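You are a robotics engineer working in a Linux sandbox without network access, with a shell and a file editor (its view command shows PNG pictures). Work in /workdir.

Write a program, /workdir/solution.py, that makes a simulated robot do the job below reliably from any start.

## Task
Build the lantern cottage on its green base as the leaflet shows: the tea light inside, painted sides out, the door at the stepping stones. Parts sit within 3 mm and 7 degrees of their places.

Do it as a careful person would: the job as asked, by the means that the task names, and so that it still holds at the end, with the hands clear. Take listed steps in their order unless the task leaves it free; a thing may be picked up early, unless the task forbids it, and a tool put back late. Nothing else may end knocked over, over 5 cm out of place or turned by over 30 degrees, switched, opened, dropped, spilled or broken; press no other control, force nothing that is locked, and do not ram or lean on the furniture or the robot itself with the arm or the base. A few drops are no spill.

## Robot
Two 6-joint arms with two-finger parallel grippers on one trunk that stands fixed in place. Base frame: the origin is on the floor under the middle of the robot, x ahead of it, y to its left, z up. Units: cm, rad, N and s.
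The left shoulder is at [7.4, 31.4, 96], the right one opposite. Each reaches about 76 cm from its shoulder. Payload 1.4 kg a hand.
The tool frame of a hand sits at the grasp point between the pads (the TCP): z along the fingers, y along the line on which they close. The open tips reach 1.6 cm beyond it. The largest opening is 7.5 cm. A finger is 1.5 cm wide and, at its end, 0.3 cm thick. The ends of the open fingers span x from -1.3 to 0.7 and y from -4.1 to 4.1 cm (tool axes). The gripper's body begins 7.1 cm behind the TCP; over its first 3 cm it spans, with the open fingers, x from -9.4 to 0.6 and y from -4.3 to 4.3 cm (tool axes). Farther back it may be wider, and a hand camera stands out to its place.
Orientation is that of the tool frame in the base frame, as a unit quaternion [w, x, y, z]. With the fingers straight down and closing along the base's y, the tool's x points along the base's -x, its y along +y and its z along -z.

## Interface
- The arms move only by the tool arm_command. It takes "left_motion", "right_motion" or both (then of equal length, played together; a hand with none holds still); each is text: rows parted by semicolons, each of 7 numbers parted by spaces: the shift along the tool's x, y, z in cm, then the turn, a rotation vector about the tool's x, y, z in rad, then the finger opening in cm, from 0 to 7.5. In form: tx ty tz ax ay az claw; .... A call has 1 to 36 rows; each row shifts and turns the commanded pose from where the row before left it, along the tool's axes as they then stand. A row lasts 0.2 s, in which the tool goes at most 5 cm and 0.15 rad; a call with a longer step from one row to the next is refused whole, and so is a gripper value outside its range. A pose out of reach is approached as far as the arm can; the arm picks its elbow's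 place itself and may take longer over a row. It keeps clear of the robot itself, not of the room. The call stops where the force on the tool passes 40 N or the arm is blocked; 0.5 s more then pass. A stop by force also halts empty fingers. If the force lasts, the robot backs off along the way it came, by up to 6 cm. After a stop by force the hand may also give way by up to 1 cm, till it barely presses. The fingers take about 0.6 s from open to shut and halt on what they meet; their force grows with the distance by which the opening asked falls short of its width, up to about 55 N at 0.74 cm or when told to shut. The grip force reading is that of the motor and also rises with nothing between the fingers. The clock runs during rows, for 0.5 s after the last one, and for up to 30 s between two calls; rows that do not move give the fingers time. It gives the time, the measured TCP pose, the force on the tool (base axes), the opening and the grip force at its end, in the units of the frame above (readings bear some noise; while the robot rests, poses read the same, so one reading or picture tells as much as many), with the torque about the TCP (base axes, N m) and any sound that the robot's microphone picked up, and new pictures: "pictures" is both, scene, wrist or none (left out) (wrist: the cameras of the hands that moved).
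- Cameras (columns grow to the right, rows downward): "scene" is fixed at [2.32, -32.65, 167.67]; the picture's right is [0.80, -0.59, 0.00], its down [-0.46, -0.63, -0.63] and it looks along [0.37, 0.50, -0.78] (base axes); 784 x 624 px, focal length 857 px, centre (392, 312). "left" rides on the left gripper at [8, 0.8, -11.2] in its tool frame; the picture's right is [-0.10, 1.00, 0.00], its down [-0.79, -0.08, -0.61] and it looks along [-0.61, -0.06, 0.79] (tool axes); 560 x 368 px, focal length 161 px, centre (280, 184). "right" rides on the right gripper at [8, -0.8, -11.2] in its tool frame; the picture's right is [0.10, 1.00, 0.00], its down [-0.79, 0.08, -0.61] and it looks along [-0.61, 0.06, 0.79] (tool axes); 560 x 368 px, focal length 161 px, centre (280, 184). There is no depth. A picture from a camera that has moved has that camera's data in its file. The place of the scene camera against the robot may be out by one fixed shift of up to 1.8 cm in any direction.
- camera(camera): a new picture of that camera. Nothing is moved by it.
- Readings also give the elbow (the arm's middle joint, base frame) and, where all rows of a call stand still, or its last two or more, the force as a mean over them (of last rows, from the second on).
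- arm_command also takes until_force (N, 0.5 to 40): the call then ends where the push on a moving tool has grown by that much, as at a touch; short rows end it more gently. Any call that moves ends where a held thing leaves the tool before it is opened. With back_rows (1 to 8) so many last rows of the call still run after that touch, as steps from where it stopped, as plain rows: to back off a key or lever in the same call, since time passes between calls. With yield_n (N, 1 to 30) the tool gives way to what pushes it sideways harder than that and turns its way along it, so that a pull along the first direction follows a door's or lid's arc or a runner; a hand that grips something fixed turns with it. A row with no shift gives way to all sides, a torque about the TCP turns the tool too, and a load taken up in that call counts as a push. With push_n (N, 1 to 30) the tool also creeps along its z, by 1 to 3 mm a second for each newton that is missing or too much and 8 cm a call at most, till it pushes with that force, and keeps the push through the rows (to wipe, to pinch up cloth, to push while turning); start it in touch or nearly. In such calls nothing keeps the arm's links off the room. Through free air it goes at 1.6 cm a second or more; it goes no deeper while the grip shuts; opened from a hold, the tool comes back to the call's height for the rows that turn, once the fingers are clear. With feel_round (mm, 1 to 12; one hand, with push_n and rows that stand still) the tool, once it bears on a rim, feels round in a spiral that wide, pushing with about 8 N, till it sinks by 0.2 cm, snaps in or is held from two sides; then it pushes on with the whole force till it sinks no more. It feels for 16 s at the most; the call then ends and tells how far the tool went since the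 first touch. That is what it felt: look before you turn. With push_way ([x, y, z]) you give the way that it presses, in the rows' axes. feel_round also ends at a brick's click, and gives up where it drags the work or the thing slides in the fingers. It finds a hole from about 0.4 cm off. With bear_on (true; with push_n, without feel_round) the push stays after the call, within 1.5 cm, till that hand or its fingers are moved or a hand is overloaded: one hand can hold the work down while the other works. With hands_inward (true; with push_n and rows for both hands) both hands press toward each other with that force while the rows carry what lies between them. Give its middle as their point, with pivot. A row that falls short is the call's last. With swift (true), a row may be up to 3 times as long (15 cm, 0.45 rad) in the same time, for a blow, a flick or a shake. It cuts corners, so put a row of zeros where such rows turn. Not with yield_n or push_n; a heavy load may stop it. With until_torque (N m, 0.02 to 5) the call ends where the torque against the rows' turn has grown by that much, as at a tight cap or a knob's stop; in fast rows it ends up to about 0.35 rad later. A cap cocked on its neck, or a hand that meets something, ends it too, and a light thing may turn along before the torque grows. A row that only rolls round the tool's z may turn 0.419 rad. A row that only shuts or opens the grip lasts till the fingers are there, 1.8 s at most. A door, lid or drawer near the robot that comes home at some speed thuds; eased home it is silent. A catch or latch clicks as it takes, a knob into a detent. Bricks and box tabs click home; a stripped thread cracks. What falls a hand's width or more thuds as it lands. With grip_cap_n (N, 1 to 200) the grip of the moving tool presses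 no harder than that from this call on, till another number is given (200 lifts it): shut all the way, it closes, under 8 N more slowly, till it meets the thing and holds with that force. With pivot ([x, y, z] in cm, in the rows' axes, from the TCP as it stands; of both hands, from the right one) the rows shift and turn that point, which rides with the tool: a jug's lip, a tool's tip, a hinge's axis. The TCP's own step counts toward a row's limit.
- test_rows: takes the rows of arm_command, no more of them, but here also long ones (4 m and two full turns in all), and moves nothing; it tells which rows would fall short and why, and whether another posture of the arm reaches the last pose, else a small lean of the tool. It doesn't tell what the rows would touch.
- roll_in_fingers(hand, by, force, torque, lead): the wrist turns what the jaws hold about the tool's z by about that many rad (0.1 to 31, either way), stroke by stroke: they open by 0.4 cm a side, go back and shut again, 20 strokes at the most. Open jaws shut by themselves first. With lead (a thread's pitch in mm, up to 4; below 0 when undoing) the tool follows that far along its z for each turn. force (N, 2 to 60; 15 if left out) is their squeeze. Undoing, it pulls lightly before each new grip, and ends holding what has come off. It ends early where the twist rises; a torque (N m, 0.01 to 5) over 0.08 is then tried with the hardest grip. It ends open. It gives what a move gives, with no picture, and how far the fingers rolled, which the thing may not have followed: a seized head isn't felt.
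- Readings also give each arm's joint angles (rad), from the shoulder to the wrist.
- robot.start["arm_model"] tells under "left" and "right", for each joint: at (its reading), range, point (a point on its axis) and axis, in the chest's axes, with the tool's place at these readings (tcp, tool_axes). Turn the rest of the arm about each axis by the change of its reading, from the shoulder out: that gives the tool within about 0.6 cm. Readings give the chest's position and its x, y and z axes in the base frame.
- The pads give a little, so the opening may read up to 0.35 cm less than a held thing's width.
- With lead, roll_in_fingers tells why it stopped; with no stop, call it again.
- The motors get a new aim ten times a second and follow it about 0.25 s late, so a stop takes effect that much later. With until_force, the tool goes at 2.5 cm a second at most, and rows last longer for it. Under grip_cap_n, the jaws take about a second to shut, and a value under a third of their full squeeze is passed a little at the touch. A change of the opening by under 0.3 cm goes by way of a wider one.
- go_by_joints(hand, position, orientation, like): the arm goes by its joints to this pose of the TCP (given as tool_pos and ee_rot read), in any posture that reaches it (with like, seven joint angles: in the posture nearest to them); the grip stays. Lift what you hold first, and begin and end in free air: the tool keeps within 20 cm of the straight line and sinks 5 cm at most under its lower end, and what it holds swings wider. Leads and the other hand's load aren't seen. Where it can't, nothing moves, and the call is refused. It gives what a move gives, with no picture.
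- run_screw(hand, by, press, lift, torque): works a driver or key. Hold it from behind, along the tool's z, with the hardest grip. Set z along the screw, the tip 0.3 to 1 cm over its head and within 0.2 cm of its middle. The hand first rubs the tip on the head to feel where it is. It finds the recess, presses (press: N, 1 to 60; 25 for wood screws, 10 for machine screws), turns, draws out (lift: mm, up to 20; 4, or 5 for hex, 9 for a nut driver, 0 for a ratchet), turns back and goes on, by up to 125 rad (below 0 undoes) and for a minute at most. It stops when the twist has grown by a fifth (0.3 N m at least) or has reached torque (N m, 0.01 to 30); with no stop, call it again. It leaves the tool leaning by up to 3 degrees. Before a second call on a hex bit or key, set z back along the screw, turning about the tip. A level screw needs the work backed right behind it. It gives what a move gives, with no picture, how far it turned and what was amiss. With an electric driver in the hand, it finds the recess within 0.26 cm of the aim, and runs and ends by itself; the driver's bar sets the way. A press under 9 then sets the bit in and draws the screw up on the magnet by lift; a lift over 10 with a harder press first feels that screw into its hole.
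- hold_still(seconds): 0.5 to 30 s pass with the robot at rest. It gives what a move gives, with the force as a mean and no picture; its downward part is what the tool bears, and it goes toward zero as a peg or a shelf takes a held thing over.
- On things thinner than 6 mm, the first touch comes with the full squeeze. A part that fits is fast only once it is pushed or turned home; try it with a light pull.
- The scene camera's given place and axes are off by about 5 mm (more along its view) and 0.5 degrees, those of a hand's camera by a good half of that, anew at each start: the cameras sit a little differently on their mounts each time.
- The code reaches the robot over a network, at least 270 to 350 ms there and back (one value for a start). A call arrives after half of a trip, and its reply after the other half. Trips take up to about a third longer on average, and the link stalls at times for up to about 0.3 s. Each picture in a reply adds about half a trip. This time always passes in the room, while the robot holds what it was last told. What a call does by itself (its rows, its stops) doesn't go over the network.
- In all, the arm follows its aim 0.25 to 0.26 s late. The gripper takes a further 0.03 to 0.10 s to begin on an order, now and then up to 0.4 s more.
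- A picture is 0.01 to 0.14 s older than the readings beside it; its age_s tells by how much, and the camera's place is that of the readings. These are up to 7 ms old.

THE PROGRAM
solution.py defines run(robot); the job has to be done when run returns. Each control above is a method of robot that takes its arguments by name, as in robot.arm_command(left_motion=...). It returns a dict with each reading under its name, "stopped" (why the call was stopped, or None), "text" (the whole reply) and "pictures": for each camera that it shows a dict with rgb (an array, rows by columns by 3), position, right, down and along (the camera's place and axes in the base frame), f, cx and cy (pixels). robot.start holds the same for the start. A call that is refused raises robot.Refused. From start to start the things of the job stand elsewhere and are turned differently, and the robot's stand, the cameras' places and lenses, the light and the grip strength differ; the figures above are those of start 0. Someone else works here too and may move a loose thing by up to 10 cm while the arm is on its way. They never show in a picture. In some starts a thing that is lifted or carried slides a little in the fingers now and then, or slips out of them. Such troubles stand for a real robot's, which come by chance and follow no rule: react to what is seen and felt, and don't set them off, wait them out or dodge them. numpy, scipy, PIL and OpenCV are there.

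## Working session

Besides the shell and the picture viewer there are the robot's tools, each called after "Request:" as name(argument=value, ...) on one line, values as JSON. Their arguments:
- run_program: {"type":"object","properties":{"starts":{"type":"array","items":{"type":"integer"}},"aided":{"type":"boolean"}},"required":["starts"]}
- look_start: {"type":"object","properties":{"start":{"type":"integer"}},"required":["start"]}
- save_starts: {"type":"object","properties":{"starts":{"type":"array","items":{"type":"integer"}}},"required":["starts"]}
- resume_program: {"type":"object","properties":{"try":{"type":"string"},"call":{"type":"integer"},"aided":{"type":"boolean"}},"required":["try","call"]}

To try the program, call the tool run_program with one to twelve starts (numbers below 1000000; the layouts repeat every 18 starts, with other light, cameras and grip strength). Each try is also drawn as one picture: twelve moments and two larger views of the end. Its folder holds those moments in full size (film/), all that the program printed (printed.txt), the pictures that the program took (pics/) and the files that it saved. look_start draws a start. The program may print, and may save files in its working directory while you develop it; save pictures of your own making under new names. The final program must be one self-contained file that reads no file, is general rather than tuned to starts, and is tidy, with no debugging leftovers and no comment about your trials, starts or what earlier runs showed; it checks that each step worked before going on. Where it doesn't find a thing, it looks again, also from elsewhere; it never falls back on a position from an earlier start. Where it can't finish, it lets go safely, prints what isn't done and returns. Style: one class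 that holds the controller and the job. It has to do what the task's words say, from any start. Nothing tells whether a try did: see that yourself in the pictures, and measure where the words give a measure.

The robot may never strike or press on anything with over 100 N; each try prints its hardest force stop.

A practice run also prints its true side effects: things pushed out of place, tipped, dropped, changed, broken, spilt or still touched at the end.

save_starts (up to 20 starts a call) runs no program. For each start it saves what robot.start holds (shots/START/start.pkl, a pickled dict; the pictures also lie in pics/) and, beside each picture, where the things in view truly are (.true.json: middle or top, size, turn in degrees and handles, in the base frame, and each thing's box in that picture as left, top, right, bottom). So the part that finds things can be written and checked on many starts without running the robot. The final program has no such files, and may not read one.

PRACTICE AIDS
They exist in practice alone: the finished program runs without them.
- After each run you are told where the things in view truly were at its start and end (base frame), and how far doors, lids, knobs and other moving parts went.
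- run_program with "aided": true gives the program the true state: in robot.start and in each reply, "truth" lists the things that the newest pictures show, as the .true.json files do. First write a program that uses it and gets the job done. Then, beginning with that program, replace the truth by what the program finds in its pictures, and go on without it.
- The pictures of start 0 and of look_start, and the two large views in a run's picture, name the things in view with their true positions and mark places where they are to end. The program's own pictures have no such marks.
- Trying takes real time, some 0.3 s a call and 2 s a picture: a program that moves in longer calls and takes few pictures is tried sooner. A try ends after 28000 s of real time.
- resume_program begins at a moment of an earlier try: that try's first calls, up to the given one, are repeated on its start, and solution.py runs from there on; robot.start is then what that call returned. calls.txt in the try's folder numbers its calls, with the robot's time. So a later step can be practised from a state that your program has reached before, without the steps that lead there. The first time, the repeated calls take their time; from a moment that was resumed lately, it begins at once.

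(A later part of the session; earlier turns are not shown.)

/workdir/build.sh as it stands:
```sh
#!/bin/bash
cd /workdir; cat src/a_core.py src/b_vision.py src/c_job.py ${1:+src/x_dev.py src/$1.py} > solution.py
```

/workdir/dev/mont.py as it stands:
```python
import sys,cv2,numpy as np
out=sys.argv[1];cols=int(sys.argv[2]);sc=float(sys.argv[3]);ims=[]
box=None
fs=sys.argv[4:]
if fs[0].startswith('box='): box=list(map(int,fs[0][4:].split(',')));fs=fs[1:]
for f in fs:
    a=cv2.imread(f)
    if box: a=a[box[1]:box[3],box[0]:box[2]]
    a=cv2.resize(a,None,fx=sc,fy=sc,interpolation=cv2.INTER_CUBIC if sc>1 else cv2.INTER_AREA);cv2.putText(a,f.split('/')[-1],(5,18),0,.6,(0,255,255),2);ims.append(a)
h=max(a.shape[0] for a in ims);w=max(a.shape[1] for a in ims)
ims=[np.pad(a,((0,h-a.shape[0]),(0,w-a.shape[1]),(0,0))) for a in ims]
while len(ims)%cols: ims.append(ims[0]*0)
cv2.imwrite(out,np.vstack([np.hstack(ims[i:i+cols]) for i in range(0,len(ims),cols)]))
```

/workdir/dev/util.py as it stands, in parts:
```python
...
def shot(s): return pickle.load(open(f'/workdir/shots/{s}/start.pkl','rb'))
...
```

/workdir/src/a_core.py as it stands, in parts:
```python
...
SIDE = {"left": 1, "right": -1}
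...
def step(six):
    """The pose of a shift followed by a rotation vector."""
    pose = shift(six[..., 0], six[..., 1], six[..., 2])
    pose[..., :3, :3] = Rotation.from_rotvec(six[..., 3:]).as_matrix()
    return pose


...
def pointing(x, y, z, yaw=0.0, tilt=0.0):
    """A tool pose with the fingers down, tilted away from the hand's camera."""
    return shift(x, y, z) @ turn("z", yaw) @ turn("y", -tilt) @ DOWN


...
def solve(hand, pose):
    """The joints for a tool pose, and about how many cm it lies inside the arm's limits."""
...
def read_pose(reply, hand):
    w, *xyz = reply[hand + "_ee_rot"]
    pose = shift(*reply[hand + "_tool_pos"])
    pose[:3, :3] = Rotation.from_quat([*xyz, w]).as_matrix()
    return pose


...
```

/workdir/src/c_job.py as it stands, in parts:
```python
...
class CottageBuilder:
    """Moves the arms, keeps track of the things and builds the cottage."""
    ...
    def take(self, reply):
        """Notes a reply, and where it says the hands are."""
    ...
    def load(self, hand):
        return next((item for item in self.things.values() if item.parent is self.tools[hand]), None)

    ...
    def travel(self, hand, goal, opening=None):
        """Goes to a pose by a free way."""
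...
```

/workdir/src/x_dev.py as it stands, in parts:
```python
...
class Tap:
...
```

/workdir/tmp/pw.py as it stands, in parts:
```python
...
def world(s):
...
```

```bash
cd /workdir && grep -E "^  look|CASE" runs/007_start7/printed.txt | cut -c1-200 | sed -n 8,70p; ls runs/007_start7 runs/006_start10 | head -30; cat dev/util.py; ls dev tmp
```

```text
  look 8 hover call 19 t 32.4 surprise [ 0.    0.13  0.   -0.4  -0.06  0.02] err [ 0.06  0.23  0.05 -0.67 -2.54 -0.43] window gable 95 0.86
CASE (0, 0, 0)
  look 9  call 21 t 34.8 surprise [-0.03  0.03  0.12  0.06  0.06  0.08] err [ 0.03  0.26  0.17 -0.6  -2.48 -0.38] window gable 94 0.87
  look 10  call 23 t 36.7 surprise [ 0.12 -0.07 -0.01  0.1  -0.07 -0.2 ] err [ 0.15  0.18  0.15 -0.5  -2.56 -0.6 ] window gable 93 0.85
  look 11  call 25 t 39.4 surprise [-0.08  0.05  0.01 -0.21  0.05  0.09] err [ 0.06  0.23  0.17 -0.72 -2.5  -0.49] window gable 77 0.85
CASE (0, 0.15, 0)
  look 12  call 28 t 43.5 surprise [-0.08 -0.01 -0.13 -0.08  0.27  0.05] err [ 0.01  0.21  0.02 -0.7  -2.25 -0.46] window gable 95 0.87
  look 13  call 30 t 45.4 surprise [-0.02  0.1   0.09  0.05 -0.11  0.05] err [ 0.01  0.31  0.15 -0.64 -2.44 -0.41] window gable 89 0.85
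  look 14  call 32 t 47.3 surprise [ 0.02 -0.01 -0.    0.03  0.1   0.06] err [ 0.04  0.27  0.12 -0.61 -2.31 -0.39] window gable 92 0.86
  look 15  call 34 t 50.0 surprise [ 0.04  0.01  0.08  0.03 -0.14 -0.05] err [ 0.07  0.27  0.21 -0.58 -2.48 -0.48] roof 10 0.46 window gable 91 0.86
CASE (0, 0.3, 0)
  look 16  call 37 t 54.0 surprise [-0.03  0.03 -0.01  0.05  0.05 -0.01] err [ 0.02  0.29  0.15 -0.56 -2.39 -0.44] window gable 90 0.87
  look 17  call 39 t 55.9 surprise [-0.1   0.07 -0.02 -0.07 -0.04  0.08] err [-0.06  0.35  0.13 -0.66 -2.45 -0.36] window gable 92 0.88
  look 18  call 41 t 57.9 surprise [-0.03  0.03 -0.06 -0.08  0.01  0.18] err [-0.06  0.36  0.08 -0.71 -2.43 -0.22] window gable 90 0.87
  look 19  call 43 t 60.6 surprise [ 0.    0.07  0.1   0.11 -0.03  0.  ] err [-0.04  0.41  0.21 -0.57 -2.46 -0.3 ] window gable 90 0.87
CASE (0, 0.45, 0)
  look 20  call 46 t 64.8 surprise [ 0.02 -0.    0.01 -0.07  0.05  0.01] err [-0.01  0.36  0.18 -0.7  -2.41 -0.28] window gable 94 0.87
  look 21  call 48 t 66.7 surprise [-0.04  0.03 -0.02  0.08 -0.02  0.01] err [-0.05  0.38  0.15 -0.58 -2.44 -0.32] roof 10 0.43 window gable 90 0.87
  look 22  call 50 t 68.6 surprise [ 0.07 -0.13 -0.03 -0.06 -0.03 -0.16] err [ 0.04  0.23  0.12 -0.67 -2.46 -0.49] roof 10 0.50 window gable 87 0.86
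  look 23  call 52 t 71.4 surprise [ 0.01  0.01  0.02 -0.   -0.03  0.  ] err [ 0.03  0.28  0.15 -0.64 -2.48 -0.47] roof 12 0.53 window gable 92 0.86
CASE (0, -0.2, 0)
  look 24  call 55 t 75.3 surprise [ 0.09 -0.07 -0.   -0.01 -0.02 -0.09] err [ 0.11  0.2   0.14 -0.65 -2.48 -0.52] window gable 94 0.86
  look 25  call 57 t 77.2 surprise [ 0.03 -0.05  0.03 -0.03 -0.04 -0.1 ] err [ 0.11  0.18  0.17 -0.65 -2.51 -0.59] window gable 94 0.87
  look 26  call 59 t 80.0 surprise [-0.04  0.05  0.02  0.06  0.02  0.11] err [ 0.05  0.26  0.18 -0.57 -2.47 -0.43] window gable 95 0.86
CASE (0, -0.35, 0)
  look 27  call 62 t 84.2 surprise [-0.01 -0.   -0.04  0.    0.11  0.12] err [ 0.05  0.24  0.13 -0.6  -2.37 -0.33] window gable 94 0.86
  look 28  call 64 t 86.2 surprise [ 0.06 -0.04 -0.01  0.06 -0.05 -0.07] err [ 0.1   0.2   0.13 -0.54 -2.45 -0.45] window gable 94 0.87
  look 29  call 66 t 88.1 surprise [-0.09  0.05 -0.05 -0.15  0.14  0.15] err [-0.01  0.28  0.09 -0.72 -2.3  -0.28] window gable 93 0.87
  look 30  call 68 t 90.8 surprise [ 0.1  -0.09  0.05 -0.02 -0.04 -0.11] err [ 0.12  0.18  0.15 -0.67 -2.39 -0.47] window gable 94 0.86
CASE (0.15, 0, 0)
  look 31  call 71 t 94.9 surprise [-0.11  0.13  0.05  0.11 -0.15  0.21] err [-0.04  0.36  0.18 -0.55 -2.55 -0.19] window gable 94 0.86
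  look 32  call 73 t 96.8 surprise [-0.01  0.08 -0.03 -0.01  0.03  0.07] err [-0.01  0.39  0.14 -0.61 -2.46 -0.22] window gable 90 0.85
  look 33  call 75 t 98.7 surprise [-0.06  0.01 -0.01 -0.08  0.11  0.14] err [-0.06  0.35  0.13 -0.69 -2.36 -0.15] window gable 94 0.86
  look 34  call 77 t 101.4 surprise [ 0.    0.    0.04 -0.08 -0.03  0.01] err [-0.01  0.33  0.18 -0.74 -2.44 -0.26] window gable 75 0.84
CASE (0.3, 0, 0)
  look 35  call 80 t 105.6 surprise [-0.04  0.05  0.01  0.   -0.01  0.14] err [-0.04  0.36  0.15 -0.67 -2.44 -0.15] window gable 90 0.86
  look 36  call 82 t 107.5 surprise [ 0.02 -0.   -0.01 -0.01 -0.07  0.08] err [ 0.01  0.32  0.14 -0.68 -2.5  -0.16] window gable 93 0.86
  look 37  call 84 t 109.5 surprise [-0.03  0.03 -0.03 -0.12  0.11  0.05] err [-0.03  0.34  0.11 -0.78 -2.36 -0.19] window gable 94 0.87
  look 38  call 86 t 112.2 surprise [-0.01  0.04  0.04  0.07 -0.06 -0.15] err [-0.02  0.36  0.17 -0.65 -2.46 -0.43] window gable 90 0.86
CASE (-0.3, 0, 0)
  look 39  call 89 t 116.2 surprise [ 0.12 -0.1  -0.    0.01 -0.09 -0.16] err [ 0.12  0.22  0.14 -0.64 -2.53 -0.52] window gable 92 0.87
  look 40  call 91 t 118.0 surprise [ 0.05 -0.09 -0.01 -0.02 -0.03 -0.07] err [ 0.12  0.17  0.13 -0.65 -2.52 -0.52] window gable 94 0.87
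  look 41  call 93 t 119.9 surprise [ 0.02 -0.02 -0.05 -0.07 -0.04 -0.02] err [ 0.1   0.19  0.08 -0.7  -2.53 -0.5 ] window gable 89 0.86
  look 42  call 95 t 122.6 surprise [ 0.02  0.    0.07  0.12  0.02 -0.06] err [ 0.1   0.22  0.18 -0.54 -2.47 -0.55] window gable 90 0.87
CASE (0, 0, 2)
  look 43  call 98 t 127.0 surprise [-0.02  0.02 -0.07 -0.06 -0.02  0.07] err [ 0.04  0.27  0.08 -0.68 -2.5  -0.33] window gable 93 0.86
  look 44  call 100 t 128.9 surprise [-0.07  0.07  0.02  0.01  0.05  0.19] err [-0.03  0.34  0.13 -0.65 -2.43 -0.16] window gable 94 0.87
  look 45  call 102 t 130.8 surprise [-0.04  0.04 -0.03 -0.07 -0.11  0.11] err [-0.04  0.35  0.1  -0.73 -2.55 -0.14] window gable 90 0.87
  look 46  call 104 t 133.7 surprise [ 0.1  -0.11  0.   -0.01  0.05 -0.22] err [ 0.09  0.21  0.13 -0.7  -2.45 -0.48] window gable 89 0.87
CASE (0, 0, -4)
  look 47  call 107 t 137.8 surprise [ 0.1  -0.12 -0.01 -0.09  0.03 -0.03] err [ 0.12  0.17  0.13 -0.72 -2.4  -0.43] roof 15 0.63 window gable 91 0.87
  look 48  call 109 t 139.8 surprise [ 0.01 -0.05 -0.04  0.07  0.15  0.05] err [ 0.11  0.14  0.1  -0.62 -2.26 -0.4 ] roof 17 0.60 window gable 93 0.86
  look 49  call 111 t 141.7 surprise [-0.02 -0.03  0.07 -0.01 -0.04  0.08] err [ 0.08  0.14  0.18 -0.63 -2.35 -0.36] roof 23 0.63 window gable 93 0.86
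  look 50  call 113 t 144.4 surprise [-0.03  0.04  0.03  0.02 -0.01  0.03] err [ 0.05  0.21  0.2  -0.61 -2.36 -0.39] roof 24 0.63 window gable 90 0.88
runs/006_start10:
calls.txt
film
film.png
hover_chimney.pkl
hover_door gable.pkl
hover_door wall.pkl
hover_roof.pkl
hover_tea light.pkl
hover_window gable.pkl
hover_window wall.pkl
log.pkl
look001.jpg
look002.jpg
look003.jpg
look004.jpg
look005.jpg
look006.jpg
look007.jpg
look008.jpg
look009.jpg
look010.jpg
look011.jpg
look012.jpg
look013.jpg
look014.jpg
look015.jpg
look016.jpg
look017.jpg
look018.jpg
import pickle,json,numpy as np,cv2
from kin import *
def shot(s): return pickle.load(open(f'/workdir/shots/{s}/start.pkl','rb'))
def truth(s):
    seen={}
    for c in ['scene','left','right']:
        for t in json.load(open(f'/workdir/shots/{s}/pics/000_{c}.true.json'))['things']:
            seen[(t['name'],tuple(t['centre']))]=t
    return list(seen.values())
def campose(p):
    T=np.eye(4);M=np.c_[p['right'],p['down'],p['along']];u,_,v=np.linalg.svd(M);T[:3,:3]=u@v;T[:3,3]=p['position'];return T
def proj(p,X,C=None):
    C=campose(p) if C is None else C
    Y=(np.asarray(X)-C[:3,3])@C[:3,:3]
    return Y[...,:2]/Y[...,2:]*p['f']+[p['cx']-.5,p['cy']-.5]
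def rectify(p,T,u0,u1,v0,v1,ppc,C=None,grid=True):
    """plane = local xy of T"""
    u=np.arange(u0,u1,1/ppc);v=np.arange(v1,v0,-1/ppc);U,V=np.meshgrid(u,v)
    X=np.stack([U,V,0*U],-1)@T[:3,:3].T+T[:3,3];m=proj(p,X,C).astype(np.float32)
    a=cv2.remap(p['rgb'],m[...,0],m[...,1],cv2.INTER_CUBIC)
    if grid:
        for x in range(int(np.ceil(u0)),int(u1)+1):
            for y in range(int(np.ceil(v0)),int(v1)+1):
                cv2.circle(a,(int(round((x-u0)*ppc)),int(round((v1-y)*ppc))),3 if x==0 or y==0 else 2,(0,255,255) if x%5 and y%5 else (255,0,255),-1)
    return a
dev:
e1.py
geo.py
kin.py
mont.py
rig.py
util.py
vis.py

tmp:
a.png
a1.py
b.png
b1.py
b2.pkl
b2.py
b3.py
b4.py
c1.py
f1.py
g1.py
g2.py
h0.png
h3.png
k0.py
k1.py
leaf1.png
leaf12.png
m0.png
m1.png
m2.png
o1.txt
o100.png
o101.png
o102.png
o103.png
o104.png
o105.png
o106.png
o107.png
o108.png
o2.txt
o80.png
o81.png
o82.png
o83.png
o84.png
o85.png
o86.png
o87.png
o88.png
o89.png
o90.png
o91.png
o92.png
o93.png
o94.png
o95.png
o96.png
o97.png
o98.png
o99.png
p0.py
p1.py
p2.py
parts1.png
pw.py
r1.py
r2.py
s0.png
s1.png
s12.png
s6.png
t1.py
v1.py
w.png
w0.png
w1.png
```

```bash
cd /workdir && cat > tmp/lag.py <<'E'
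import sys,pickle,numpy as np
exec(open('/workdir/src/a_core.py').read())
np.set_printoptions(precision=1,suppress=True,linewidth=220)
run=sys.argv[1]
log=pickle.load(open(f'/workdir/runs/{run}/log.pkl','rb'))
cmd={h:read_pose(log[0][2],h) for h in SIDE}; prev={h:solve(h,cmd[h])[0] for h in SIDE}
for i,(n,kw,r) in enumerate(log):
    if n!='arm_command': continue
    for h in SIDE:
        if h+'_motion' in kw:
            rows=np.array([[float(v) for v in s.split()] for s in kw[h+'_motion'].split(';')])
            qs=[solve(h,cmd[h])[0]]
            for row in rows:
                cmd[h]=cmd[h]@step(row[:6]); qs.append(solve(h,cmd[h])[0])
            if r['stopped']: cmd[h]=read_pose(r,h)
            q=solve(h,read_pose(r,h))[0]
            print(i,h[0],len(rows),'w%.1f'%r[h+'_gripper_width'],'dcmd',(qs[-1]-qs[0])*1e3,'dq',(q-prev[h])*1e3,'lag',(solve(h,cmd[h])[0]-q)*1e3)
            prev[h]=q
E
python3 tmp/lag.py 007_start7 | python3 -c "
import sys,re
for l in sys.stdin:
    p=re.findall(r'\[([^\]]*)\]',l); print(l.split('dcmd')[0].ljust(16),' | '.join(' '.join('%5.0f'%float(v) for v in s.split()) for s in p))"
```

```text
1 l 8 w7.5         350  -346   347  -406   -44  -642 |   352  -343   344  -401   -48  -646 |    -1    -3     4    -6     4     4
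4 r 8 w7.5        -125  -357   362  -408    38   416 |  -116  -348   352  -400    29   408 |    -9    -9    10    -8     8     8
7 l 11 w7.5        761    49   -74   455    18   -86 |   755    45   -64   442    22   -84 |     4     1    -6     7    -0     2
8 r 21 w4.5       -114   940  -779    73   647  1154 |  -126   920  -767    62   661  1162 |     3    11    -2     2    -6    -1
10 r 6 w4.5         43    44    26  -106     3   -57 |    41    46    26  -102    -2   -52 |     5    10    -2    -2    -1    -6
12 r 2 w4.5         10    18     0   -17    -1   -14 |    12    19    -1   -16     0   -15 |     3     9    -1    -2    -2    -5
14 r 1 w1.2          0     0     0     0     0     0 |     0     4    -6     7    -1     0 |     3     4     5    -9    -1    -5
16 r 6 w1.2          0   -41   -59    98    -0    -2 |    -0   -21   -48    92    -1    -1 |     4   -15    -6    -2    -0    -6
18 r 16 w1.2       438  -176   311  -308   -70  -280 |   438  -180   305  -300   -80  -282 |     3   -11    -0   -10     9    -5
20 r 3 w1.2         -3    21    30   -50    -2    -2 |    -1     7    30   -51    -1    -3 |     1     3    -0    -9     9    -3
22 r 1 w1.2          1     4     2   -13     5    -5 |     2     3     4   -12     6    -4 |    -0     4    -2   -11     8    -5
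24 r 5 w1.2          1    24    20   -45    -2    -1 |    -1    23    12   -38     0    -3 |     2     5     5   -18     6    -2
26 r 5 w1.2         -1   -48   -39    92    -2     2 |     1   -30   -22    71    -4     1 |     0   -13   -12     3     7    -2
27 r 3 w1.2         -2    24    14   -38     2     2 |    -2     6     6   -28     1     1 |    -0     6    -4    -6     8    -0
29 r 1 w1.2         -0     4    -6    -2     3     2 |    -2    10    -3     2     3     3 |     2    -1    -7   -10     8    -2
31 r 1 w1.2          1    -5    -2    -6    -1    -3 |     2    -3     0   -10    -3    -4 |     1    -3    -9    -6     9    -1
33 r 5 w1.2         -0    20    22   -42     0     2 |     1     8     7   -30     1    -3 |    -0    10     6   -17     9     4
35 r 4 w1.2          2   -46   -23    85   -10    -2 |     0   -26    -1    55    -4     1 |     1   -10   -16    12     3     1
36 r 3 w1.2         -4    30     4   -32     2     4 |    -2    16    -4   -14    -3     2 |    -1     4    -8    -6     8     4
38 r 1 w1.2         -2     5   -11    -4     9     3 |    -2    11   -17     2     9     6 |    -1    -2    -3   -11     8     1
40 r 1 w1.2         -1    -6     4    -3    -0    -0 |     0    -3     2    -7    -3    -4 |    -2    -5    -2    -7    10     5
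42 r 5 w1.2         -1    20    24   -43     2     2 |    -0     6    10   -25    -0     1 |    -3     9    13   -25    12     6
44 r 5 w1.2          6   -49   -23    82   -13   -10 |    -1   -23    -7    62     2     0 |     5   -16    -3    -5    -2    -4
45 r 3 w1.2         -6    35    -4   -27     2     6 |     0    21    -2   -21    -2     1 |    -1    -3    -5   -11     1     1
47 r 1 w1.2         -2    -3    -4   -12     3     0 |    -2     1    -8   -13    -3     1 |    -0    -6    -2   -11     7     0
49 r 1 w1.2          1    -4     3     1     5     0 |     3    -0    -1     0     1    -0 |    -3   -11     2   -10    10     1
51 r 5 w1.2         -1    20    27   -46     5     1 |    -0     3    15   -36     1    -3 |    -3     6    14   -20    14     5
53 r 4 w1.2          9   -47   -20    82   -13    -7 |     2   -30     5    57    -3     0 |     4   -12   -11     6     4    -2
54 r 3 w1.2          2    13    34   -48    -1    -2 |     2     1    29   -38     1    -3 |     4    -0    -6    -4     3    -2
56 r 1 w1.2          6     0    -8    -2     3    -3 |     8     2    -9     2    -1    -2 |     1    -3    -5    -8     6    -2
58 r 5 w1.2         -3    23    24   -50     4     0 |    -2    10     2   -21     2    -1 |     0    10    17   -37     9    -1
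60 r 5 w1.2         -4   -34   -52   103    -7     4 |    -3    -9   -28    64    -3    -0 |    -1   -15    -8     2     6     3
61 r 3 w1.2          4     8    43   -53    -2    -5 |     3    -2    35   -43    -3    -1 |     0    -5     0    -8     7    -1
63 r 1 w1.2         -0    -7     4   -13     7    -2 |     1     0     2    -8     1    -2 |    -1   -13     2   -13    13    -1
65 r 1 w1.2         -1    -8     1    -4     7    -0 |    -3    -3     4    -9    11    -1 |     1   -17     0    -8     9    -0
67 r 5 w1.2          2    20    20   -42    -6     1 |     3    -0    14   -28    -1    -5 |    -0     3     7   -23     4     6
69 r 4 w1.2         -5   -15   -66   109    -6     5 |    -5    -3   -41    78   -11     9 |    -1    -9   -18     8     8     2
70 r 3 w1.2         -2    17    27   -42     1     3 |    -2     5    14   -28     1     3 |    -1     3    -5    -6     8     2
72 r 1 w1.2         -3     5    -8    -2     8     2 |    -2     4    -0    -6     1    -1 |    -3     4   -12    -2    15     5
74 r 1 w1.2         -2    -1    -5     0     8     2 |    -1     0    -3    -2     7     5 |    -4     3   -14    -0    17     2
76 r 5 w1.2         -1    23    21   -45     1    -2 |    -2    26     8   -34     9    -1 |    -2     0    -1   -12     9     2
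78 r 5 w1.2          7   -43   -35    87   -12    -6 |     2   -28   -38    89    -8     0 |     2   -15     2   -14     5    -5
79 r 3 w1.2         -6    14    32   -43     3     6 |    -4     3    25   -37     1     3 |     0    -3     8   -20     6    -2
81 r 1 w1.2         -1    -4    11   -22     4    -0 |     1     0    17   -25    -1    -2 |    -2    -8     2   -17    11     0
83 r 1 w1.2         -0    -4   -10    10     1     2 |    -0    -3     2    -5    -0    -0 |    -1    -8   -10    -2    12     3
85 r 5 w1.2          1    23    11   -33    -0     1 |     0     8    -2   -17     1     3 |    -1     7     4   -18    11     0
87 r 4 w1.2          8   -28   -46    93   -15    -8 |     5    -6   -33    73    -9    -2 |     2   -15   -10     2     5    -5
88 r 3 w1.2          5    25    13   -41    -2    -6 |     5     7     4   -30    -3    -6 |     3     2    -0    -9     6    -5
90 r 1 w1.2          4     2     1    -9     8    -5 |     3     4    -1    -1     3    -9 |     4     0     1   -17    10    -1
92 r 1 w1.2          2    -2     1    -8     3     3 |     2    -1     3   -13     4    -0 |     4    -0    -1   -12    10     2
94 r 5 w1.2         -1    22    22   -43     0     5 |     0     9     5   -25    -1     2 |     3    13    16   -30    11     5
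96 r 5 w1.2        -10   -49   -33    98    -6     4 |    -6   -18   -10    70     2     8 |    -2   -18    -7    -2     3     0
97 r 3 w1.2         -3    33    -3    -6    14    42 |    -2    16    -9    -2     9    40 |    -3    -1    -1    -5     8     2
99 r 1 w1.2         -3    -1    -3    -4     8     0 |    -3     1     2    -4    -1    -1 |    -4    -2    -6    -5    17     3
101 r 1 w1.2        -2    -2    -3    -2     9     1 |    -4     1    -5     2    12    -0 |    -1    -4    -5    -9    13     4
103 r 5 w1.2         2    21    25   -50    -4     2 |     3     5    12   -39     2     1 |    -3    12     8   -20     7     5
105 r 4 w1.2         6   -51   -16    62   -29   -46 |     2   -28     2    43   -27   -30 |     1   -12   -11    -0     5   -10
106 r 3 w1.2         6    -5    70  -108   -32   -81 |     3    -4    50   -94   -26   -85 |     4   -13     8   -15    -1    -7
108 r 1 w1.2         6   -14    10   -17    -1    -8 |     8   -13    19   -20    -5   -11 |     2   -14    -1   -12     2    -4
110 r 1 w1.2        -2    -2    -9     3     2     2 |    -1    -4    -0    -9     1    -0 |     2   -12   -10    -1     4    -2
112 r 5 w1.2        -2    27    15   -38     4     2 |    -0     8     9   -33    -1     0 |     0     6    -3    -6     8     0
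114 r 4 w1.2       -10    -6   -85   161    30    87 |    -6     7   -77   153    26    86 |    -3    -6   -11     2    12     2
```

```bash
cd /workdir && python3 dev/mont.py tmp/a.png 3 0.65 shots/{0,3,4,6,8,13}/pics/000_scene.png; cat tmp/pw.py; ls runs/006_start7/pics | head
```

```text
import sys,time;sys.path.insert(0,'dev');sys.path.insert(0,'src')
import util
from a_core import *
np.set_printoptions(precision=1,suppress=True,linewidth=200)
def world(s):
    tr=util.truth(s)+util.truth(s+18)+util.truth(s+36);W={}
    for t in tr:
        if 'yaw' not in t or 'door'==t['name'][:4] and 'gable' not in t['name'] or 'stand' in t['name']: continue
        T=shift(*t['centre'][:2],t['foot_top_z'][0])@turn('z',t['yaw']*DEG);n=t['name'].replace('cottage ','').replace('electric ','')
        if n=='wall': continue
        if n=='base': T=T@shift(-1.99,1.19)
        W[n]=(MODELS[n],T)
        if 'gable' in n:
            k=n.split()[0];W[k+' stand']=(MODELS['stand'],T@shift(0,-3.5,-.7));W[k+' wall']=(MODELS['wall'],T@shift(0,-7,0))
    if 'leaflet' not in W: W['leaflet']=(MODELS['leaflet'],shift(max(W['window gable'][1][0,3],W['door gable'][1][0,3])+16,W['base'][1][1,3],74)@turn('z',-np.pi/2))
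    return W
def clear(W,hand,poses,opening):
    b=hand_balls(opening);q,sl=solve(hand,poses);ab,ar=arm_balls(hand,q)
    P=np.concatenate([carry(poses,b[:,:3]),ab],-2);r=np.r_[b[:,3],ar]
    g=P[...,2]-TABLE
    for m,T in W.values(): g=np.minimum(g,distance(m,T,P,8))
    return (g-r).min(-1),sl
def grasps(kind):
    if kind=='wall': spots=[(u,4.9) for u in (-1.2,0,1.2)];yaws=[0,180]
    elif 'gable' in kind: spots=[(0,8.3),(0,7.2),(1.5,6.9),(-1.5,6.9),(2.8,5.7),(-2.8,5.7)];yaws=[0,180]
    elif kind=='roof': spots=[(u,7.95) for u in (-1.5,0,1.5)];yaws=[90,270]
    elif kind=='chimney': spots=[(0,2.)];yaws=[0,90,180,270]
    else: spots=[(0,2.4),(0,2.7)];yaws=range(0,360,20)
    return np.array([(u,z,y,t) for u,z in spots for y in yaws for t in range(-40,81,10)])
def pen(c,sl): return np.maximum(0,6-sl)**2*.15+np.where(sl<2,20,0)+np.maximum(0,1.2-c)**2*4+np.where(c<.1,20,0)
000_left.json
000_left.png
000_right.json
000_right.png
000_scene.json
000_scene.png
002_left.json
002_left.png
003_left.json
003_left.png
```

View /workdir/tmp/a.png

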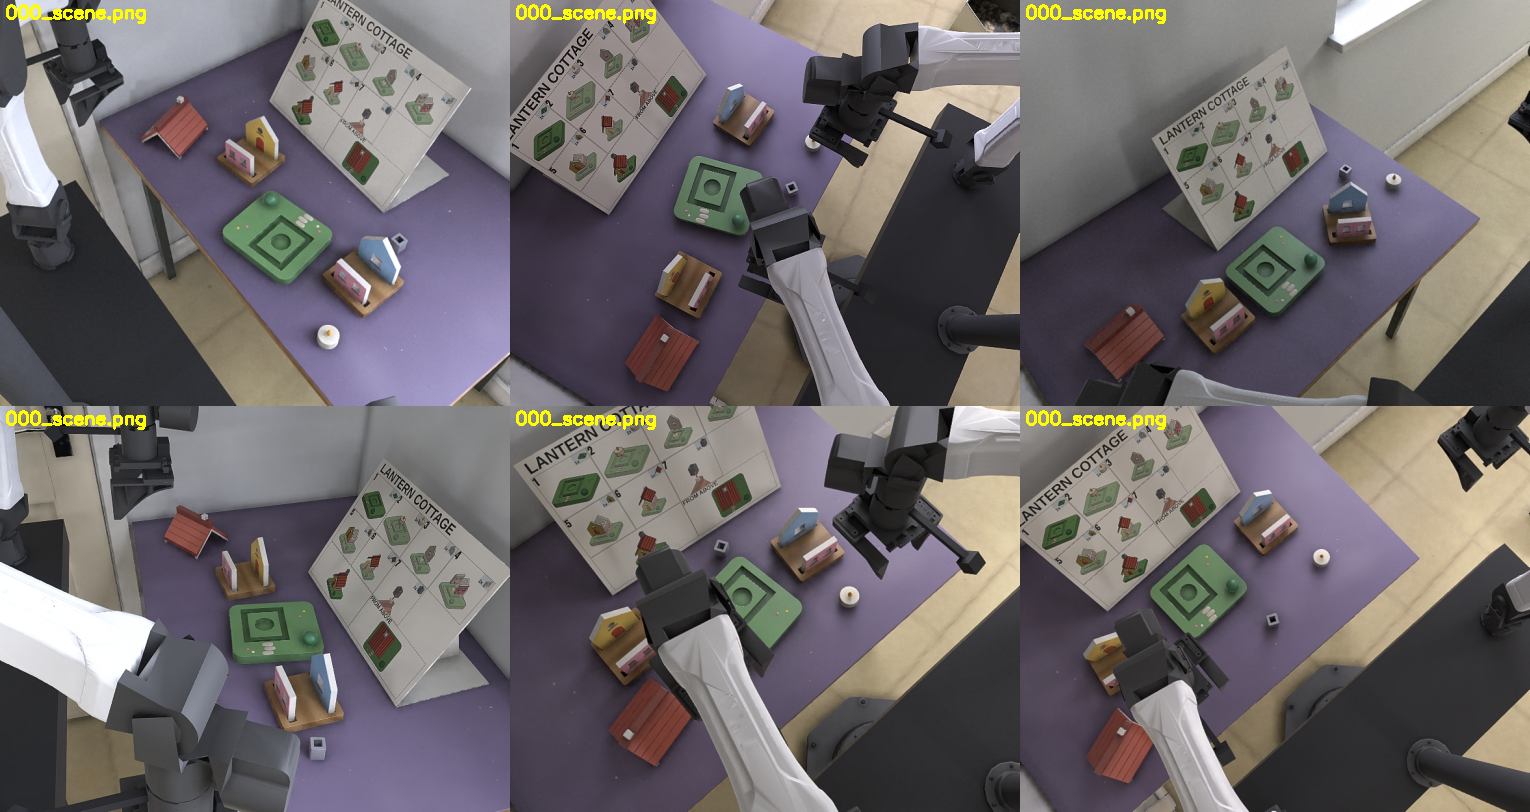

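```bash
cd /workdir && cat > tmp/t2.py <<'E'
exec(open('tmp/pw.py').read())
for s in range(18):
    st=util.shot(s);p=st['pictures']['scene'];W=world(s)
    print(s,np.array(p['position']),'f%d'%p['f'],np.array(st['left_tool_pos']),np.array(st['right_tool_pos']),' '.join('%s(%d,%d,%d)'%(k[:8],T[0,3],T[1,3],np.degrees(np.arctan2(T[1,0],T[0,0]))) for k,(m,T) in W.items() if 'wall' not in k and 'gable' not in k))
E
python3 tmp/t2.py; python3 dev/mont.py tmp/a.png 2 1.3 runs/006_start{7,10}/look00{1,2}.jpg; python3 -c "
import cv2;a=cv2.imread('/workdir/tmp/a.png');cv2.imwrite('/workdir/tmp/a.png',cv2.resize(a,None,fx=.55,fy=.55,interpolation=cv2.INTER_AREA))"
```

```text
0 [  2.3 -32.6 167.7] f857 [21.5 51.1 95.9] [ 29.5 -40.7  95.3] base(43,13,101) door sta(52,35,-80) window s(51,-2,-87) roof(43,53,-67) chimney(62,0,0) tea ligh(38,-7,29) leaflet(76,27,-93)
1 [ 11.7 -65.7 105.2] f778 [ 30.5  13.6 100.1] [32.1 -9.3 95.9] base(55,3,-102) door sta(51,23,-111) window s(58,-18,-97) roof(50,44,-68) chimney(40,0,-42) tea ligh(44,-17,-74) leaflet(77,3,-90)
2 [  3.9   2.  217.9] f828 [ 28.5  17.3 102.8] [ 28.6 -42.9  98.2] base(46,11,178) door sta(52,33,-99) window s(53,-3,-90) roof(36,51,-146) chimney(50,-17,-142) tea ligh(40,-1,161) leaflet(72,11,-90)
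3 [ 29.9  18.4 176.3] f691 [26.4  6.4 99.2] [ 27.9 -18.5 101.2] base(54,-3,-167) door sta(47,18,-88) window s(56,-22,-95) roof(44,33,178) chimney(37,-12,53) tea ligh(38,-24,150) leaflet(76,-3,-90)
4 [ 11.5  46.1 168.9] f748 [25.8 47.  95.8] [ 26.5 -45.8  95.7] base(54,10,-86) door sta(53,25,-90) window s(51,-12,-127) roof(62,41,-174) chimney(62,-23,97) tea ligh(52,-30,31) leaflet(72,10,-90)
5 [  3.4  24.  181.8] f610 [ 31.8  23.2 101.3] [ 28.3 -43.   99.9] base(46,11,91) door sta(48,34,-69) window s(56,-4,-109) roof(46,54,-96) chimney(40,-21,-129) tea ligh(44,-7,155) leaflet(69,27,-91)
6 [ 30.3 -71.4 150.4] f857 [ 28.9  16.8 102.4] [ 26.5 -45.7  96. ] base(53,9,-8) door sta(53,26,-86) window s(55,-11,-87) roof(45,45,-146) chimney(54,-21,-105) tea ligh(38,-8,24) leaflet(75,9,-90)
7 [ -5.6 -96.3 138.3] f857 [30.9 12.5 96. ] [ 34.4 -19.3  96. ] base(48,2,91) door sta(48,23,-89) window s(51,-15,-100) roof(37,39,138) chimney(48,-30,-91) tea ligh(34,-9,-36) leaflet(71,-5,-84)
8 [ 23.   26.7 165.9] f743 [32.4 22.7 99.2] [32.2 -9.  96. ] base(49,9,-171) door sta(56,31,-88) window s(49,-7,-96) roof(42,36,14) chimney(60,5,121) tea ligh(36,-7,100) leaflet(75,9,-90)
9 [ -8.7 -71.1 117.2] f857 [ 31.3  12.  100.4] [ 26.2 -46.2  95.8] base(54,4,-87) door sta(58,25,-71) window s(52,-17,-79) roof(43,28,164) chimney(36,-7,118) tea ligh(64,-29,-64) leaflet(78,4,-90)
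10 [ -7.9 -64.7 136. ] f857 [30.  14.5 96. ] [ 25.8 -46.7  99. ] base(44,0,100) door sta(51,20,-83) window s(50,-20,-84) roof(41,37,-62) chimney(57,-10,174) tea ligh(37,-19,150) leaflet(73,0,-94)
11 [ 17.   41.  163.5] f779 [ 28.3  27.4 102. ] [27.3 -0.3 95.8] base(49,19,-85) door sta(50,35,-102) window s(49,-2,-106) roof(32,37,-14) chimney(36,2,-142) tea ligh(27,22,-146) leaflet(70,20,-94)
12 [ 23.1  31.4 175.7] f737 [21.8 50.4 99.1] [32.1 -8.5 95.9] base(45,13,178) door sta(52,34,-70) window s(50,-11,-83) roof(44,52,-105) chimney(34,1,59) tea ligh(39,-8,16) leaflet(71,13,-90)
13 [ 20.9  17.5 181.5] f727 [31.1 24.4 98.9] [ 29.1 -42.   98.6] base(54,13,-87) door sta(52,34,-97) window s(55,-10,-91) roof(37,45,-161) chimney(37,3,-25) tea ligh(41,-15,-125) leaflet(75,13,-90)
14 [ 24.8 -38.8 166.4] f702 [23.8 49.5 96. ] [25.9 -8.4 99.5] base(50,8,176) door sta(50,29,-113) window s(52,-9,-110) roof(59,48,-69) chimney(35,-8,39) tea ligh(43,-24,18) leaflet(71,8,-90)
15 [ 26.6  21.1 165.9] f758 [27.1  3.9 96.2] [ 31.7 -23.5  96. ] base(42,-7,89) door sta(53,10,-89) window s(52,-24,-91) roof(39,17,-155) chimney(38,-19,6) tea ligh(31,-30,-68) leaflet(73,-7,-90)
16 [-11.1  15.1 209.8] f857 [ 30.5  13.8 101.9] [ 27.1 -45.2 102. ] base(47,7,-23) door sta(51,27,-95) window s(53,-15,-118) roof(38,42,-36) chimney(40,-11,26) tea ligh(31,-2,-119) leaflet(73,9,-92)
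17 [  9.  -59.1 179.4] f857 [22.2 50.8 95.9] [26.5 -6.2 98.3] base(43,13,94) door sta(57,39,-90) window s(55,-3,-96) roof(53,56,176) chimney(40,-13,5) tea ligh(39,-3,119) leaflet(76,23,-89)
```

View /workdir/tmp/a.png

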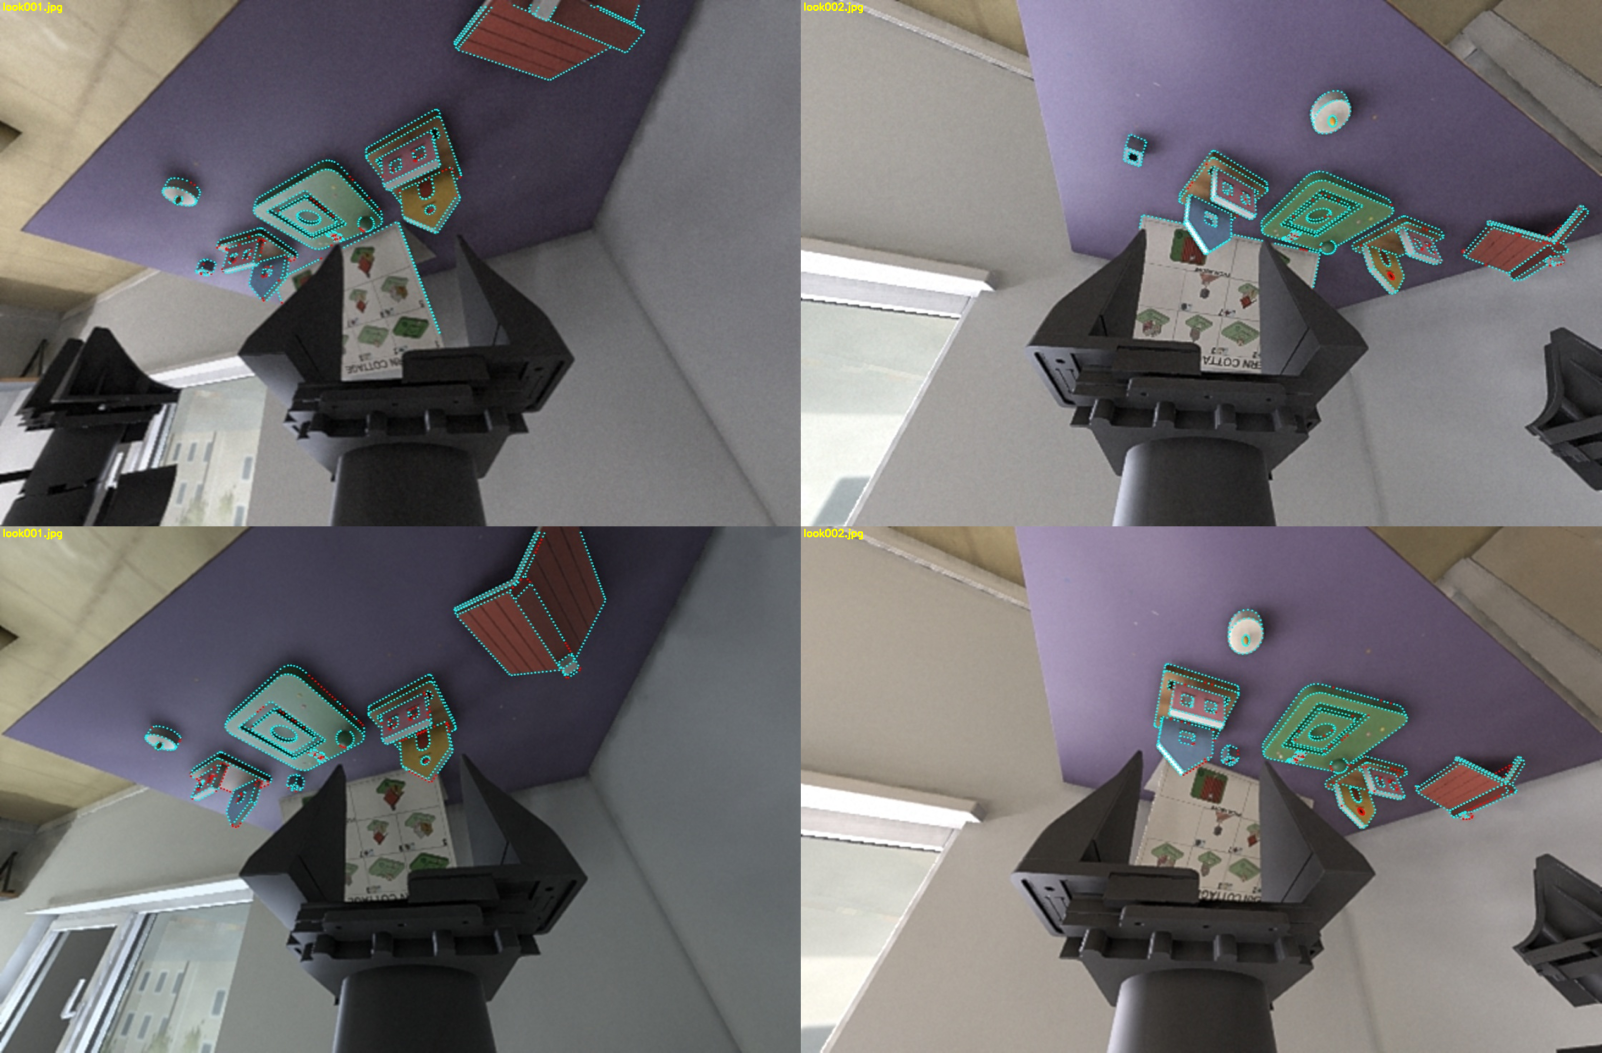

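```bash
cd /workdir && cat > src/e4.py <<'E'


def run(robot):
    tap = Tap(robot); b = CottageBuilder(tap)
    try:
        b.take(tap.start)
        for k, (x, y, z, yaw, tilt) in enumerate([(32, 22, 98, -.2, .25), (48, 16, 100, -.1, .5), (38, 36, 95, 0, .3)]):
            for h, sd in SIDE.items():
                b.travel(h, pointing(x, y * sd, z, yaw * sd, tilt))
            for h in SIDE: tap.camera(camera=h)
            if k == 0: tap.camera(camera='scene')
    finally:
        pickle.dump(tap.log, open('log.pkl', 'wb'))
E
./build.sh e4
```

```text
(no output)
```

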